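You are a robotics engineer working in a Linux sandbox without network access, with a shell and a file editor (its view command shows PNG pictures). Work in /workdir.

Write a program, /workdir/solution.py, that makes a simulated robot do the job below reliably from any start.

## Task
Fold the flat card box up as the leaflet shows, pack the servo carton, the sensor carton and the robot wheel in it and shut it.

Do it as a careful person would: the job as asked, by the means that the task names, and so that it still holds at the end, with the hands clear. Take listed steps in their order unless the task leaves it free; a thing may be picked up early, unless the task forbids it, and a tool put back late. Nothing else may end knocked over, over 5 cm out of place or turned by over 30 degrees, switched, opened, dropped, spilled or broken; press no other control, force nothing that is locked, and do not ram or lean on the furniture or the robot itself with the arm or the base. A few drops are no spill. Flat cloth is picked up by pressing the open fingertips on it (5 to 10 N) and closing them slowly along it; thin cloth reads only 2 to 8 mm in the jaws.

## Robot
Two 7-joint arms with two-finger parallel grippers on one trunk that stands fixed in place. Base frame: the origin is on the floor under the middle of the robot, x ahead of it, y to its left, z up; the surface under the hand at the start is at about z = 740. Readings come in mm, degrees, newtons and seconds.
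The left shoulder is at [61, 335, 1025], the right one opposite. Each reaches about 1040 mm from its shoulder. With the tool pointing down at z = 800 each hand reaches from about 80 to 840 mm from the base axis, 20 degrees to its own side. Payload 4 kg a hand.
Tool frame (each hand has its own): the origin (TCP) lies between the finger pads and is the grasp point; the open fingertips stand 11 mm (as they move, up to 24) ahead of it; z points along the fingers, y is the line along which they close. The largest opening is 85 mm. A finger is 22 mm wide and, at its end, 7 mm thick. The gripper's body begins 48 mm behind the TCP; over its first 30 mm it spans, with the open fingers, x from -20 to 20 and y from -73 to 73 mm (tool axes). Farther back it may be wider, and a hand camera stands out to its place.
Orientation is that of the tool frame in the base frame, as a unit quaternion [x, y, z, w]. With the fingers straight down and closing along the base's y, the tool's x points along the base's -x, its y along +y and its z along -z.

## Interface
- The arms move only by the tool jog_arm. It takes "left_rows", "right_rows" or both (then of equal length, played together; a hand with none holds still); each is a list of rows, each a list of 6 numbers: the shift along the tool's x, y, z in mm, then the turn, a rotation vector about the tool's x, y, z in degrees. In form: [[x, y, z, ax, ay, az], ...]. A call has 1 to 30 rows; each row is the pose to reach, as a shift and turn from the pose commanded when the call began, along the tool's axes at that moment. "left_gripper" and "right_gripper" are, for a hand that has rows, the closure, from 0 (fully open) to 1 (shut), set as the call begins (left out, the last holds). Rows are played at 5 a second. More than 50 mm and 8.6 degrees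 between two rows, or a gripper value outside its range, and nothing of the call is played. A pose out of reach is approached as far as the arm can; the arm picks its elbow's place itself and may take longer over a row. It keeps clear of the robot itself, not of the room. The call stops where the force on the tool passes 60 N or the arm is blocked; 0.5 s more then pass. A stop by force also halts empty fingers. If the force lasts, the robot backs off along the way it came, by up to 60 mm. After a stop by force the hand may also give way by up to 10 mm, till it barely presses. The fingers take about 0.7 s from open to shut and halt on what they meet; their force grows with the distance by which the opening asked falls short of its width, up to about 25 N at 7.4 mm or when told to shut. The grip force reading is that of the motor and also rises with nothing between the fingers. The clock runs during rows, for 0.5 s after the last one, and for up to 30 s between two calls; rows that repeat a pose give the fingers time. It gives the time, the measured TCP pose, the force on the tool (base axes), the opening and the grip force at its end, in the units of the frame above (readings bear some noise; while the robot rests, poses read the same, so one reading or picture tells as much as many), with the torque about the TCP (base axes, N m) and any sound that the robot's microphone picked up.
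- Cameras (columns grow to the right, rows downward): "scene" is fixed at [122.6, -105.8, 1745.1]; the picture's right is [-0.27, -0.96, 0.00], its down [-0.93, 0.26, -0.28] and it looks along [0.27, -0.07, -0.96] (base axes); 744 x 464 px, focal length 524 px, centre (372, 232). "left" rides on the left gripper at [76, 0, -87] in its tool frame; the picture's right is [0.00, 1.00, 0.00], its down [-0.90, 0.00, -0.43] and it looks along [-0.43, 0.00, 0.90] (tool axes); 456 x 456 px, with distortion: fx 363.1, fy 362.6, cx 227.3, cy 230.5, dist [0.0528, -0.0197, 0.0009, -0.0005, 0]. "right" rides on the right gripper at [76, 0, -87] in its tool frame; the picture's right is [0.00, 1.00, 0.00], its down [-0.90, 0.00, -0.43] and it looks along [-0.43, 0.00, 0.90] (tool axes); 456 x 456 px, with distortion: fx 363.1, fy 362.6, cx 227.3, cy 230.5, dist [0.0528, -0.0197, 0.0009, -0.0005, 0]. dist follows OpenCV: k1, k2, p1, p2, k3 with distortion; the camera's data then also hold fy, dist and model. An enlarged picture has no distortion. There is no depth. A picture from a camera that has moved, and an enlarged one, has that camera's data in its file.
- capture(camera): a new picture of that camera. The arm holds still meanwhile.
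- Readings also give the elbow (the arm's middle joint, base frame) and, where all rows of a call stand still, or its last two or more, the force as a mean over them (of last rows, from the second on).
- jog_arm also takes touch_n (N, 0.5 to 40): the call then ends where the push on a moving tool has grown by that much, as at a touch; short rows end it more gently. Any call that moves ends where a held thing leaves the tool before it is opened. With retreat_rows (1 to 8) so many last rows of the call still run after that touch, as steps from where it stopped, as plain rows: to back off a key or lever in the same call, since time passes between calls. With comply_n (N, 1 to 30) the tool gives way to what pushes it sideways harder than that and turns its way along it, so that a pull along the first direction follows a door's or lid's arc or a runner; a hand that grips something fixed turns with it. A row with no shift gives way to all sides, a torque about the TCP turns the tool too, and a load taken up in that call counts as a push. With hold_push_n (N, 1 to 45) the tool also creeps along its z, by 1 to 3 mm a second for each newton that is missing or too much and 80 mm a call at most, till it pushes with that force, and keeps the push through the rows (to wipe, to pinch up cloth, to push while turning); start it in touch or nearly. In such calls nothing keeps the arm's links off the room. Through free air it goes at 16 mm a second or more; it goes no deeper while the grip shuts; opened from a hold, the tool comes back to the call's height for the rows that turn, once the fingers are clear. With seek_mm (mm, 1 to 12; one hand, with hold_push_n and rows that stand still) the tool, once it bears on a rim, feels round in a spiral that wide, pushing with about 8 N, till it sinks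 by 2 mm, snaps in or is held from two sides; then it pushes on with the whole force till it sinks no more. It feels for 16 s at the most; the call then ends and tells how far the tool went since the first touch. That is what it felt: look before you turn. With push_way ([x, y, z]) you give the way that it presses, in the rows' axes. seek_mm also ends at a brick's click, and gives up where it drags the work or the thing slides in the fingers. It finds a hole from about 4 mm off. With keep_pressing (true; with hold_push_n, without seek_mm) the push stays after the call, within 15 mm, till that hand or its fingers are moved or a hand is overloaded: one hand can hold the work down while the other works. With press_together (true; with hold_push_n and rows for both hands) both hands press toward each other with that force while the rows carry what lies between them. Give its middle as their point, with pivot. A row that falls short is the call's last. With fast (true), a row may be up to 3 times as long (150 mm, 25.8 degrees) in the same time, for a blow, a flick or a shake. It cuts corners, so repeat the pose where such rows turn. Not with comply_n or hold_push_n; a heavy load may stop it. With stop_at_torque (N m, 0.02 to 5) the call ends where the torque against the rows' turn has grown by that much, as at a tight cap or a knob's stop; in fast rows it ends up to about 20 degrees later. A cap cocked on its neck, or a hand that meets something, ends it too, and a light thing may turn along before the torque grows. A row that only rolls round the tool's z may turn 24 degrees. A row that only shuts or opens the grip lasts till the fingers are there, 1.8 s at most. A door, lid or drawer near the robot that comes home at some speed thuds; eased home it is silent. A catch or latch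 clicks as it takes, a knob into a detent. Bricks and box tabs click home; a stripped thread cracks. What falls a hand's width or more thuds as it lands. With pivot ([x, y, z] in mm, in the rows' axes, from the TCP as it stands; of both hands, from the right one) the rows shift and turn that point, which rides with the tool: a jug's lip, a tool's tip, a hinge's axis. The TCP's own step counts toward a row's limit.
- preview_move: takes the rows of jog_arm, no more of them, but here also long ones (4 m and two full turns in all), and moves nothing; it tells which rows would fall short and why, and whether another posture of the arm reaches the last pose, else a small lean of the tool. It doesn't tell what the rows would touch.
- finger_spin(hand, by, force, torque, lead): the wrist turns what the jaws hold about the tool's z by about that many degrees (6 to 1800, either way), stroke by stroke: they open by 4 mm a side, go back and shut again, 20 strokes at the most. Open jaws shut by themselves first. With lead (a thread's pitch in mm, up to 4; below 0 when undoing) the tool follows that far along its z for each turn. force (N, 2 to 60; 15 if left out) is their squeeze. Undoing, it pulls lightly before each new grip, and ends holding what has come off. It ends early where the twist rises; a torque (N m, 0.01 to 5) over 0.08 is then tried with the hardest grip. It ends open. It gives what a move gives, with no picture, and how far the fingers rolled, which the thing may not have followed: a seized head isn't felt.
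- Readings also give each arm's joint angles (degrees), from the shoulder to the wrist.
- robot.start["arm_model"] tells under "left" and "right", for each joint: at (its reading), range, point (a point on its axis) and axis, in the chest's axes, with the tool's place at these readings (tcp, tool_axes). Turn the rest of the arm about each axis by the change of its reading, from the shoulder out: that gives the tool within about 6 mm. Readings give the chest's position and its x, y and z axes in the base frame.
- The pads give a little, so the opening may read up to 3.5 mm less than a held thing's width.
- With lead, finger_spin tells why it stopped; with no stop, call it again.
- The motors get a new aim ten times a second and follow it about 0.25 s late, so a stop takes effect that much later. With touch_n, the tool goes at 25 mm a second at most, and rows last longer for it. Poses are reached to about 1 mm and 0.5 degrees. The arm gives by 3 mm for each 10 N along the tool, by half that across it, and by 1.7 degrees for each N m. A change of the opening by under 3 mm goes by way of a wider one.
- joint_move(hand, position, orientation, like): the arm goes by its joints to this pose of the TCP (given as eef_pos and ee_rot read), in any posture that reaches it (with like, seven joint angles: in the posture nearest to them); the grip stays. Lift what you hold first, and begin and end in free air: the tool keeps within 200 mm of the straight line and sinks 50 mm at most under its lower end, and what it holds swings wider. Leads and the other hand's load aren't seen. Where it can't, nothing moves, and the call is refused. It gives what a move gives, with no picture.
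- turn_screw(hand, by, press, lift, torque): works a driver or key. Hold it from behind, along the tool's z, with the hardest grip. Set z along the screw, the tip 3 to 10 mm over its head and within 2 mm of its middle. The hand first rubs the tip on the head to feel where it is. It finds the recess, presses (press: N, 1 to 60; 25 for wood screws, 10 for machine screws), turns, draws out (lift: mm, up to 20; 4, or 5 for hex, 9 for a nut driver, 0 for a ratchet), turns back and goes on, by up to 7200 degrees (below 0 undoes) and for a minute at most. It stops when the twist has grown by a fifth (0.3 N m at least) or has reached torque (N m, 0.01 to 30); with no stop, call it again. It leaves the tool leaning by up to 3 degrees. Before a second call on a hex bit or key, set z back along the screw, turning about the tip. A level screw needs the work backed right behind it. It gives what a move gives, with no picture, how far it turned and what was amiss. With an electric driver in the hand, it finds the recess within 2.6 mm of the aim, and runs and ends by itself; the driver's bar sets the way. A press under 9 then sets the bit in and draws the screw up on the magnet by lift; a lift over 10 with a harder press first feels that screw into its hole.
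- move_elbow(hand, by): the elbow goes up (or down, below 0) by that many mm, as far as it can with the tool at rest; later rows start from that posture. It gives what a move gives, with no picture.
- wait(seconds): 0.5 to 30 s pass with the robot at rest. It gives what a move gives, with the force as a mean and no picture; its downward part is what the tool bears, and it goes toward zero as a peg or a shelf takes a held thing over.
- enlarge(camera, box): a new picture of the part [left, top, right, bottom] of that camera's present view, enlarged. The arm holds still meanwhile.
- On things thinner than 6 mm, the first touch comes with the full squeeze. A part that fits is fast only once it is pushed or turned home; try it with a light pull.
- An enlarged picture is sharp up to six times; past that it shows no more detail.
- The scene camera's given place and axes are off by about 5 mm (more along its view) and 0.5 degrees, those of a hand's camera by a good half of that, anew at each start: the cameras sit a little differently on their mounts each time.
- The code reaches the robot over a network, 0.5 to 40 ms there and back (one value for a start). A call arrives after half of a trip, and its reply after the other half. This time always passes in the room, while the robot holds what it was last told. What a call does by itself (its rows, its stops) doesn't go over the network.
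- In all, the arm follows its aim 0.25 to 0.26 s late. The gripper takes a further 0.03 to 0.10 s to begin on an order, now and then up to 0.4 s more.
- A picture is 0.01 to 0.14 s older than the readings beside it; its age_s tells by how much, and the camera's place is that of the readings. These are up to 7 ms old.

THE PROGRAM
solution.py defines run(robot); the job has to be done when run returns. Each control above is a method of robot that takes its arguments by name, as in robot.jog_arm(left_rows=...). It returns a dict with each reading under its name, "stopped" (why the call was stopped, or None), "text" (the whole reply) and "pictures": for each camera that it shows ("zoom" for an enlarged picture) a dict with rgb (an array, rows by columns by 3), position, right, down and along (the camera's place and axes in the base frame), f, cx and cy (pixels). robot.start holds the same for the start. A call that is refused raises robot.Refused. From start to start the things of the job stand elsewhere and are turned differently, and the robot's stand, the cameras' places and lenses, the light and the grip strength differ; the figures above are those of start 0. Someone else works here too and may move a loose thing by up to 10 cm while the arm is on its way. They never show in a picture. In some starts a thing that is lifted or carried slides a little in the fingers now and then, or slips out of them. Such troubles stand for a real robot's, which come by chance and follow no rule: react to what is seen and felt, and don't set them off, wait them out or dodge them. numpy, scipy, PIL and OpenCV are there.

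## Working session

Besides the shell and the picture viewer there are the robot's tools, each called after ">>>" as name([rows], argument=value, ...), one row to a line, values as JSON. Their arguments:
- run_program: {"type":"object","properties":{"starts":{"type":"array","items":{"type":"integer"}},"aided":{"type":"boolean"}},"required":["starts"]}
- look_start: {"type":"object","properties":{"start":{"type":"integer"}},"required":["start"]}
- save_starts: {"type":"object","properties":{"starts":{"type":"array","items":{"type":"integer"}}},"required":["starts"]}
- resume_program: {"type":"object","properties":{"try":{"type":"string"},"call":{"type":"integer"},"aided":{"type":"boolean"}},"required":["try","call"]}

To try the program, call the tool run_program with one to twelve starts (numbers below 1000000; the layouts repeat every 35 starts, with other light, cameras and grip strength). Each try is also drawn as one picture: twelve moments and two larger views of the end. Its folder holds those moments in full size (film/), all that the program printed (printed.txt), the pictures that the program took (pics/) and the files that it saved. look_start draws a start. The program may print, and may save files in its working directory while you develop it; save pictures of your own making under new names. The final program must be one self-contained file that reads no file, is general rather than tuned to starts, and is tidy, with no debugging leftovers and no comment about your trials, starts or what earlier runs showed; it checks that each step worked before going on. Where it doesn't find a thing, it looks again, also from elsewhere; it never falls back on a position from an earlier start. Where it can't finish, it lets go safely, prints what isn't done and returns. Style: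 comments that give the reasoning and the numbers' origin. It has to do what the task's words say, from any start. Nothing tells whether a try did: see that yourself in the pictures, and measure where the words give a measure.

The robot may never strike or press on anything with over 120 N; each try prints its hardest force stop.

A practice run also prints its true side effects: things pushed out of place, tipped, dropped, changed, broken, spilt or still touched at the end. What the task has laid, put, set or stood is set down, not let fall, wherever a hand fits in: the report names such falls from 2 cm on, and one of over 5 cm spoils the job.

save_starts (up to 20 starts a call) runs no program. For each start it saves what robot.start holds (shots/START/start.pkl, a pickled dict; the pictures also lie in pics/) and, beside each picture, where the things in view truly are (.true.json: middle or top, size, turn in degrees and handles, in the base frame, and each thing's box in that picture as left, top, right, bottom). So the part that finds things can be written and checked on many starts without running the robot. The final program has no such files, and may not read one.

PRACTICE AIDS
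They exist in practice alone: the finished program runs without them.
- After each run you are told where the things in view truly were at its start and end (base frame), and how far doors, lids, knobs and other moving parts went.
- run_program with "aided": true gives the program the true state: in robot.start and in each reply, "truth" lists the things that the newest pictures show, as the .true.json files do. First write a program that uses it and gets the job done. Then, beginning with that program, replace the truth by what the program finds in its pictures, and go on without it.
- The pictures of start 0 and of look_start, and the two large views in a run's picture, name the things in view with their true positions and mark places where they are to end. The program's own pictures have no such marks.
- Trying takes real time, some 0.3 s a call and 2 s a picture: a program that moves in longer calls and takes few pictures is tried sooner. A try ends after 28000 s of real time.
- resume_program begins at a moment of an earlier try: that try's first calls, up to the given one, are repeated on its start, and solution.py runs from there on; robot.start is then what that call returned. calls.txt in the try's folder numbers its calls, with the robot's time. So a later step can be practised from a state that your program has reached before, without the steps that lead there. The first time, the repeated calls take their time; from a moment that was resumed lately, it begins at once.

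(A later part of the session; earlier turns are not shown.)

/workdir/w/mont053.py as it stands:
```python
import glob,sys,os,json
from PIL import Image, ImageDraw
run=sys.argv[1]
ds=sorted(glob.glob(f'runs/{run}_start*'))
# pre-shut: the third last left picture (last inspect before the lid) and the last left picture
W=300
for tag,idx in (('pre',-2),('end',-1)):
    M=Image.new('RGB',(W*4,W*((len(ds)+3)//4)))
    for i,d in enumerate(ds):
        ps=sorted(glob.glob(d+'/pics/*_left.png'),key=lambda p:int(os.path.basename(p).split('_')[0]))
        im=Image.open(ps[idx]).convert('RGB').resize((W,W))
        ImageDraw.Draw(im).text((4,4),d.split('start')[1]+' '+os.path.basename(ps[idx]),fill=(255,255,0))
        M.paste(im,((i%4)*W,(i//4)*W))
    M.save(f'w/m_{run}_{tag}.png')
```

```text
truly, at the start (base frame, mm): flat card box middle [449.0, -192.0, 742.0], turned 171.0 degrees; servo carton middle [314.0, 69.0, 752.0], turned 168.0 degrees; flat card box inside top [449.0, -194.0, 743.0], turned 171.0 degrees; sensor carton middle [422.0, 186.0, 750.0], turned 73.0 degrees; robot wheel middle [528.0, 65.0, 750.0], turned -153.0 degrees; flat card box back wall middle [432.0, -299.0, 742.0], turned to -0.1 degrees (shut 90.0, open 0.0); flat card box left back ear middle [549.0, -317.0, 742.0], turned to -0.0 degrees (shut 90.0, open 0.0); flat card box lid middle [416.0, -401.0, 741.0], turned to 0.1 degrees (shut 90.0, open 0.0); flat card box right back ear middle [316.0, -280.0, 742.0], turned to -0.0 degrees (shut 90.0, open 0.0); flat card box left lid wing middle [522.0, -421.0, 741.0], turned to -0.0 degrees (shut 90.0, open 0.0); flat card box left side middle [566.0, -211.0, 742.0], turned to -0.0 degrees (shut 90.0, open 0.0); flat card box inner wall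 middle [475.0, -27.0, 742.0], turned to 0.0 degrees (shut 90.0, open 0.0); flat card box right lid wing middle [309.0, -387.0, 741.0], turned to -0.0 degrees (shut 90.0, open 0.0); flat card box right side middle [332.0, -174.0, 742.0], turned to -0.0 degrees (shut 90.0, open 0.0); box leaflet middle [740.0, -283.0, 873.0], turned -88.0 degrees; flat card box wall top middle [471.0, -56.0, 742.0], turned to -0.0 degrees (shut 90.0, open 0.0)
truly, at the end (base frame, mm): flat card box middle [411.0, 11.0, 741.0], turned 180.0 degrees; flat card box wall top middle [411.0, 89.0, 794.0], turned to 93.6 degrees (shut 90.0, open 0.0); flat card box front wall middle [411.0, 93.0, 768.0], turned to 89.5 degrees (shut 90.0, open 0.0); flat card box inner wall middle [411.0, 86.0, 768.0], turned to 85.7 degrees (shut 90.0, open 0.0); flat card box lid middle [411.0, 4.0, 792.0], turned to 94.1 degrees (shut 90.0, open 0.0); flat card box lid flap middle [411.0, 81.0, 768.0], turned to 85.7 degrees (shut 90.0, open 0.0); flat card box right lid wing middle [326.0, 7.0, 772.0], turned to 95.8 degrees (shut 90.0, open 0.0); flat card box left lid wing middle [496.0, 7.0, 772.0], turned to 95.7 degrees (shut 90.0, open 0.0); flat card box right side middle [320.0, 11.0, 768.0], turned to 90.7 degrees (shut 90.0, open 0.0); flat card box left side middle [503.0, 11.0, 768.0], turned to 89.6 degrees (shut 90.0, open 0.0); flat card box back wall middle [411.0, -72.0, 768.0], turned to 87.8 degrees (shut 90.0, open 0.0); box leaflet middle [740.0, -283.0, 873.0], turned -88.0 degrees
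truly, parts that move: flat card box back wall turns from 90 (shut) to 0 (open) degrees: -0.1 at the start, -1 to 91.2 on the way, 87.8 at the end; flat card box left back ear turns from 90 (shut) to 0 (open) degrees: -0 at the start, -63.8 to 163.5 on the way, 89.5 at the end; flat card box lid turns from 90 (shut) to 0 (open) degrees: 0.1 at the start, -0.5 to 94.1 on the way, 94.1 at the end; flat card box right back ear turns from 90 (shut) to 0 (open) degrees: -0 at the start, -72.4 to 165.4 on the way, 89.5 at the end; flat card box left lid wing turns from 90 (shut) to 0 (open) degrees: -0 at the start, -0 to 165.5 on the way, 95.7 at the end; flat card box left side turns from 90 (shut) to 0 (open) degrees: -0 at the start, -0 to 156.6 on the way, 89.6 at the end; flat card box inner wall turns from 90 (shut) to 0 (open) degrees: 0 at the start, 0 to 108.3 on the way, 85.7 at the end; flat card box right lid wing turns from 90 (shut) to 0 (open) degrees: -0 at the start, -0 to 165.8 on the way, 95.8 at the end
Trying to place the blank: stopped in row 10 (left hand): the held thing left the tool; the commanded pose is now the measured one.
Trying to pack the parts: stopped in row 8 (left hand): the held thing left the tool; the commanded pose is now the measured one.
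The box is folded, packed and shut.

start 10531: the program ran to its end; ended at 855 s after 429 calls; force stops 0; side effects: none; picture: runs/065_start10531/film.png
truly, at the start (base frame, mm): flat card box middle [428.0, -207.0, 741.0], turned 158.0 degrees; servo carton middle [488.0, 43.0, 752.0], turned -13.0 degrees; flat card box inside top [428.0, -209.0, 743.0], turned 158.0 degrees; sensor carton middle [292.0, 207.0, 750.0], turned -163.0 degrees; robot wheel middle [487.0, 127.0, 750.0], turned -173.0 degrees; flat card box front wall middle [468.0, -107.0, 741.0], turned to -0.0 degrees (shut 90.0, open 0.0); flat card box right side middle [318.0, -164.0, 741.0], turned to 0.0 degrees (shut 90.0, open 0.0); flat card box wall top middle [479.0, -79.0, 741.0], turned to -0.0 degrees (shut 90.0, open 0.0); flat card box back wall middle [388.0, -308.0, 741.0], turned to -0.0 degrees (shut 90.0, open 0.0); flat card box right front ear middle [359.0, -64.0, 741.0], turned to -0.0 degrees (shut 90.0, open 0.0); flat card box left side middle [538.0, -251.0, 741.0], turned to 0.0 degrees (shut 90.0, open 0.0); flat card box inner wall middle [490.0, -52.0, 741.0], turned to -0.0 degrees (shut 90.0, open 0.0); flat card box left front ear middle [578.0, -151.0, 741.0], turned to -0.0 degrees (shut 90.0, open 0.0); flat card box right back ear middle [279.0, -263.0, 741.0], turned to 0.0 degrees (shut 90.0, open 0.0); flat card box left back ear middle [498.0, -351.0, 741.0], turned to 0.0 degrees (shut 90.0, open 0.0); box leaflet middle [715.0, -274.0, 873.0], turned -90.0 degrees
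truly, at the end (base frame, mm): flat card box wall top middle [406.0, 87.0, 795.0], turned to 89.5 degrees (shut 90.0, open 0.0); flat card box front wall middle [406.0, 90.0, 768.0], turned to 89.5 degrees (shut 90.0, open 0.0); flat card box inner wall middle [406.0, 83.0, 768.0], turned to 89.8 degrees (shut 90.0, open 0.0); flat card box lid flap middle [405.0, 79.0, 769.0], turned to 86.1 degrees (shut 90.0, open 0.0); flat card box lid middle [404.0, 1.0, 793.0], turned to 93.6 degrees (shut 90.0, open 0.0); flat card box left lid wing middle [489.0, 2.0, 772.0], turned to 95.9 degrees (shut 90.0, open 0.0); flat card box right lid wing middle [319.0, 6.0, 772.0], turned to 95.5 degrees (shut 90.0, open 0.0); flat card box left side middle [495.0, 6.0, 768.0], turned to 89.6 degrees (shut 90.0, open 0.0); flat card box right side middle [313.0, 11.0, 768.0], turned to 90.8 degrees (shut 90.0, open 0.0); flat card box back wall middle [402.0, -74.0, 768.0], turned to 87.7 degrees (shut 90.0, open 0.0); box leaflet middle [715.0, -274.0, 873.0], turned -90.0 degrees
truly, parts that move: flat card box front wall turns from 90 (shut) to 0 (open) degrees: -0 at the start, -0.2 to 90.5 on the way, 89.5 at the end; flat card box right side turns from 90 (shut) to 0 (open) degrees: 0 at the start, 0 to 159.4 on the way, 90.8 at the end; flat card box wall top turns from 90 (shut) to 0 (open) degrees: -0 at the start, -0.2 to 98.5 on the way, 89.5 at the end; flat card box back wall turns from 90 (shut) to 0 (open) degrees: -0 at the start, -1.1 to 91.2 on the way, 87.7 at the end; flat card box right front ear turns from 90 (shut) to 0 (open) degrees: -0 at the start, -73.2 to 162.9 on the way, 89.6 at the end; flat card box left side turns from 90 (shut) to 0 (open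) degrees: 0 at the start, 0 to 157.8 on the way, 89.6 at the end; flat card box inner wall turns from 90 (shut) to 0 (open) degrees: -0 at the start, -0.3 to 109.1 on the way, 89.8 at the end; flat card box left front ear turns from 90 (shut) to 0 (open) degrees: -0 at the start, -68.1 to 161 on the way, 89.6 at the end
The box is folded, packed and shut.

start 10534: the program ran to its end; ended at 833 s after 426 calls; force stops 0; side effects: none; picture: runs/065_start10534/film.png
truly, at the start (base frame, mm): flat card box middle [484.0, -118.0, 741.0], turned 172.0 degrees; servo carton middle [387.0, 64.0, 754.0], turned 84.0 degrees; flat card box inside top [484.0, -119.0, 743.0], turned 172.0 degrees; sensor carton middle [622.0, 131.0, 750.0], turned 95.0 degrees; robot wheel middle [596.0, 33.0, 753.0], turned 44.0 degrees; flat card box back wall middle [469.0, -225.0, 741.0], turned to -0.0 degrees (shut 90.0, open 0.0); flat card box left back ear middle [585.0, -241.0, 741.0], turned to 0.0 degrees (shut 90.0, open 0.0); flat card box left side middle [601.0, -135.0, 741.0], turned to 0.0 degrees (shut 90.0, open 0.0); flat card box lid middle [454.0, -327.0, 741.0], turned to 0.0 degrees (shut 90.0, open 0.0); flat card box right back ear middle [352.0, -207.0, 741.0], turned to 0.0 degrees (shut 90.0, open 0.0); flat card box left lid wing middle [559.0, -346.0, 741.0], turned to 0.0 degrees (shut 90.0, open 0.0); flat card box right side middle [368.0, -100.0, 741.0], turned to -0.0 degrees (shut 90.0, open 0.0); flat card box front wall middle [500.0, -11.0, 741.0], turned to -0.0 degrees (shut 90.0, open 0.0); flat card box left front ear middle [617.0, -29.0, 741.0], turned to 0.0 degrees (shut 90.0, open 0.0); flat card box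 right lid wing middle [347.0, -314.0, 741.0], turned to -0.0 degrees (shut 90.0, open 0.0); flat card box wall top middle [505.0, 19.0, 741.0], turned to 0.0 degrees (shut 90.0, open 0.0)
truly, at the end (base frame, mm): flat card box inside top [440.0, 27.0, 743.0], turned 180.0 degrees; flat card box wall top middle [440.0, 107.0, 795.0], turned to 89.4 degrees (shut 90.0, open 0.0); flat card box front wall middle [440.0, 111.0, 768.0], turned to 89.5 degrees (shut 90.0, open 0.0); flat card box inner wall middle [440.0, 104.0, 768.0], turned to 89.8 degrees (shut 90.0, open 0.0); flat card box lid middle [440.0, 23.0, 791.0], turned to 93.4 degrees (shut 90.0, open 0.0); flat card box lid flap middle [440.0, 100.0, 766.0], turned to 86.6 degrees (shut 90.0, open 0.0); flat card box right lid wing middle [355.0, 25.0, 771.0], turned to 96.6 degrees (shut 90.0, open 0.0); flat card box left lid wing middle [525.0, 25.0, 771.0], turned to 96.0 degrees (shut 90.0, open 0.0); flat card box right side middle [349.0, 29.0, 768.0], turned to 90.7 degrees (shut 90.0, open 0.0); flat card box left side middle [532.0, 29.0, 768.0], turned to 89.6 degrees (shut 90.0, open 0.0); flat card box back wall middle [440.0, -53.0, 768.0], turned to 89.0 degrees (shut 90.0, open 0.0)
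truly, parts that move: flat card box back wall turns from 90 (shut) to 0 (open) degrees: -0 at the start, -1 to 91.2 on the way, 89 at the end; flat card box left back ear turns from 90 (shut) to 0 (open) degrees: 0 at the start, -68 to 165.5 on the way, 89.6 at the end; flat card box left side turns from 90 (shut) to 0 (open) degrees: 0 at the start, 0 to 157.8 on the way, 89.6 at the end; flat card box lid turns from 90 (shut) to 0 (open) degrees: 0 at the start, -0.4 to 93.4 on the way, 93.4 at the end; flat card box right back ear turns from 90 (shut) to 0 (open) degrees: 0 at the start, -72.8 to 163.1 on the way, 89.9 at the end; flat card box left lid wing turns from 90 (shut) to 0 (open) degrees: 0 at the start, 0 to 165.7 on the way, 96 at the end; flat card box right side turns from 90 (shut) to 0 (open) degrees: -0 at the start, -0 to 159.3 on the way, 90.7 at the end; flat card box front wall turns from 90 (shut) to 0 (open) degrees: -0 at the start, -0.1 to 90.5 on the way, 89.5 at the end
The box is folded, packed and shut.
```

```bash
cd /workdir; python3 w/mont053.py 065 && cmp solution.py w/final_v3.py && echo same; grep -h Trying runs/06[345]_start*/printed.txt | sort | uniq -c; grep -l Trying runs/06[345]_start*/printed.txt | wc -l; grep -l "left the tool" runs/06[345]_start*/printed.txt
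```

```text
same
      1 Trying to fold the sides up: the finger does not find the card's edge.
      1 Trying to fold the wings in: the finger does not find the card's edge.
      1 Trying to pack the parts: stopped in row 10 (left hand): the held thing left the tool; the commanded pose is now the measured one.
      2 Trying to pack the parts: stopped in row 8 (left hand): the held thing left the tool; the commanded pose is now the measured one.
      2 Trying to pack the parts: the fingers missed the servo carton.
      2 Trying to place the blank: stopped in row 10 (left hand): the held thing left the tool; the commanded pose is now the measured one.
      1 Trying to place the blank: the fingers missed the robot wheel.
      1 Trying to place the blank: the fingers missed the sensor carton.
      1 Trying to place the blank: the fingers missed the servo carton.
11
runs/063_start10500/printed.txt
runs/063_start10532/printed.txt
runs/065_start10517/printed.txt
runs/065_start10530/printed.txt
```

View /workdir/w/m_065_pre.png

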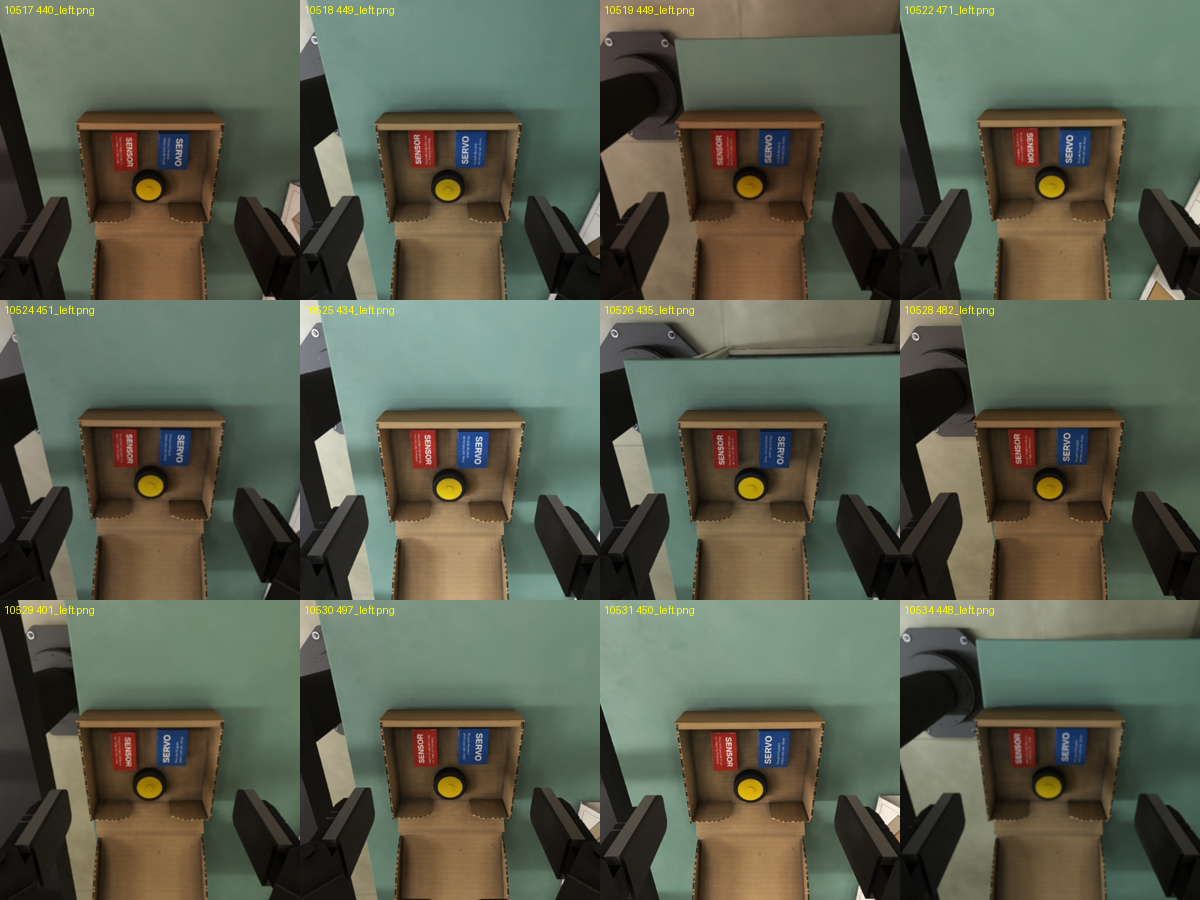

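View /workdir/w/m_065_end.png

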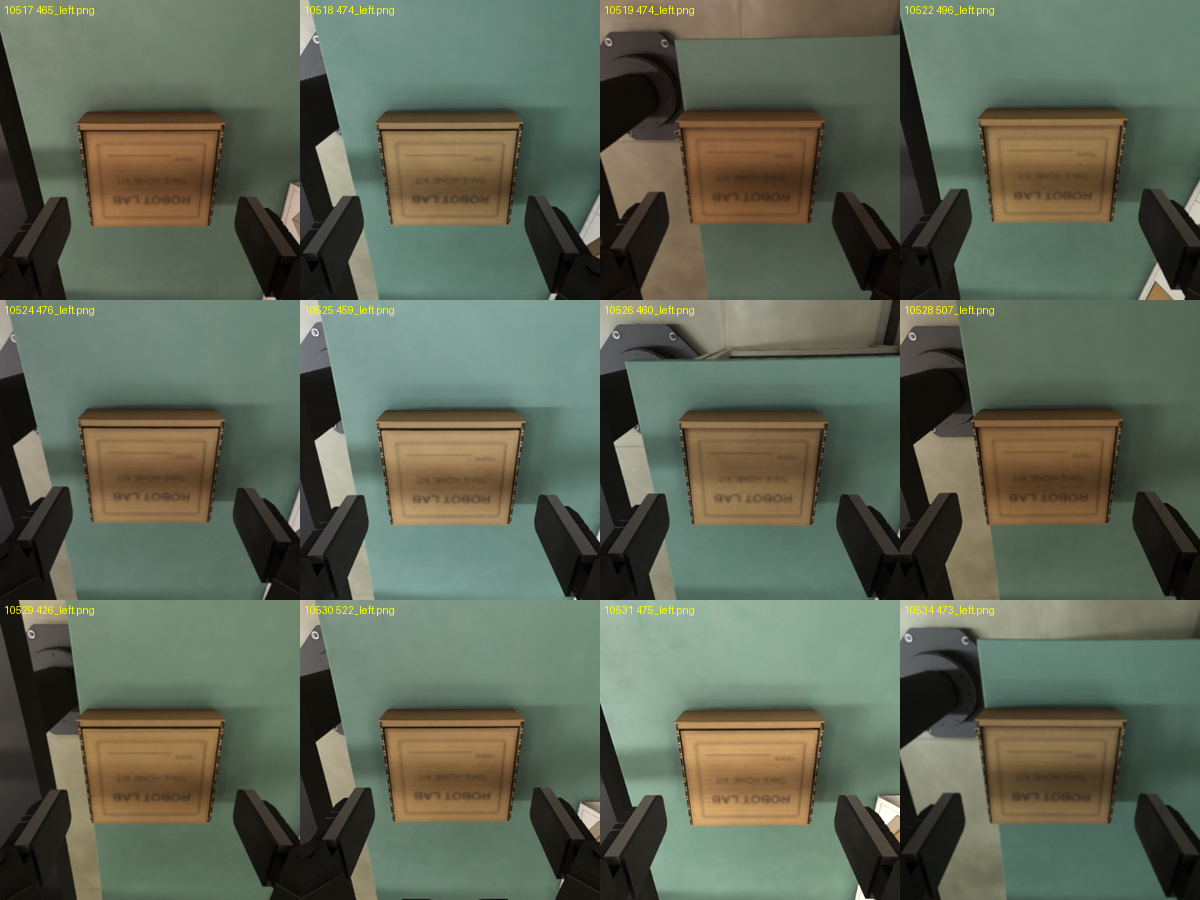

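View /workdir/runs/065_start10530/film.png

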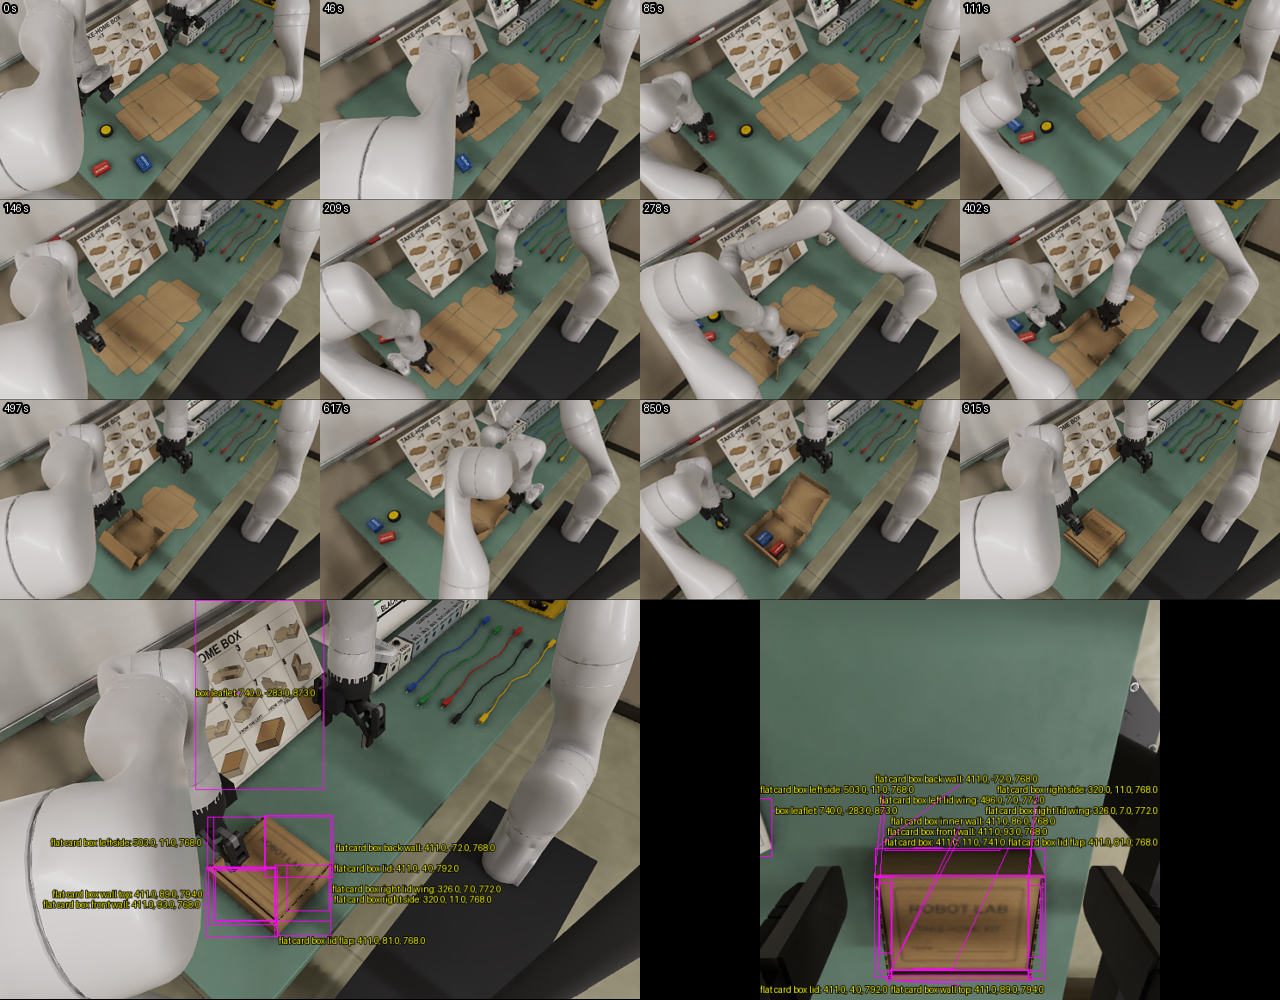

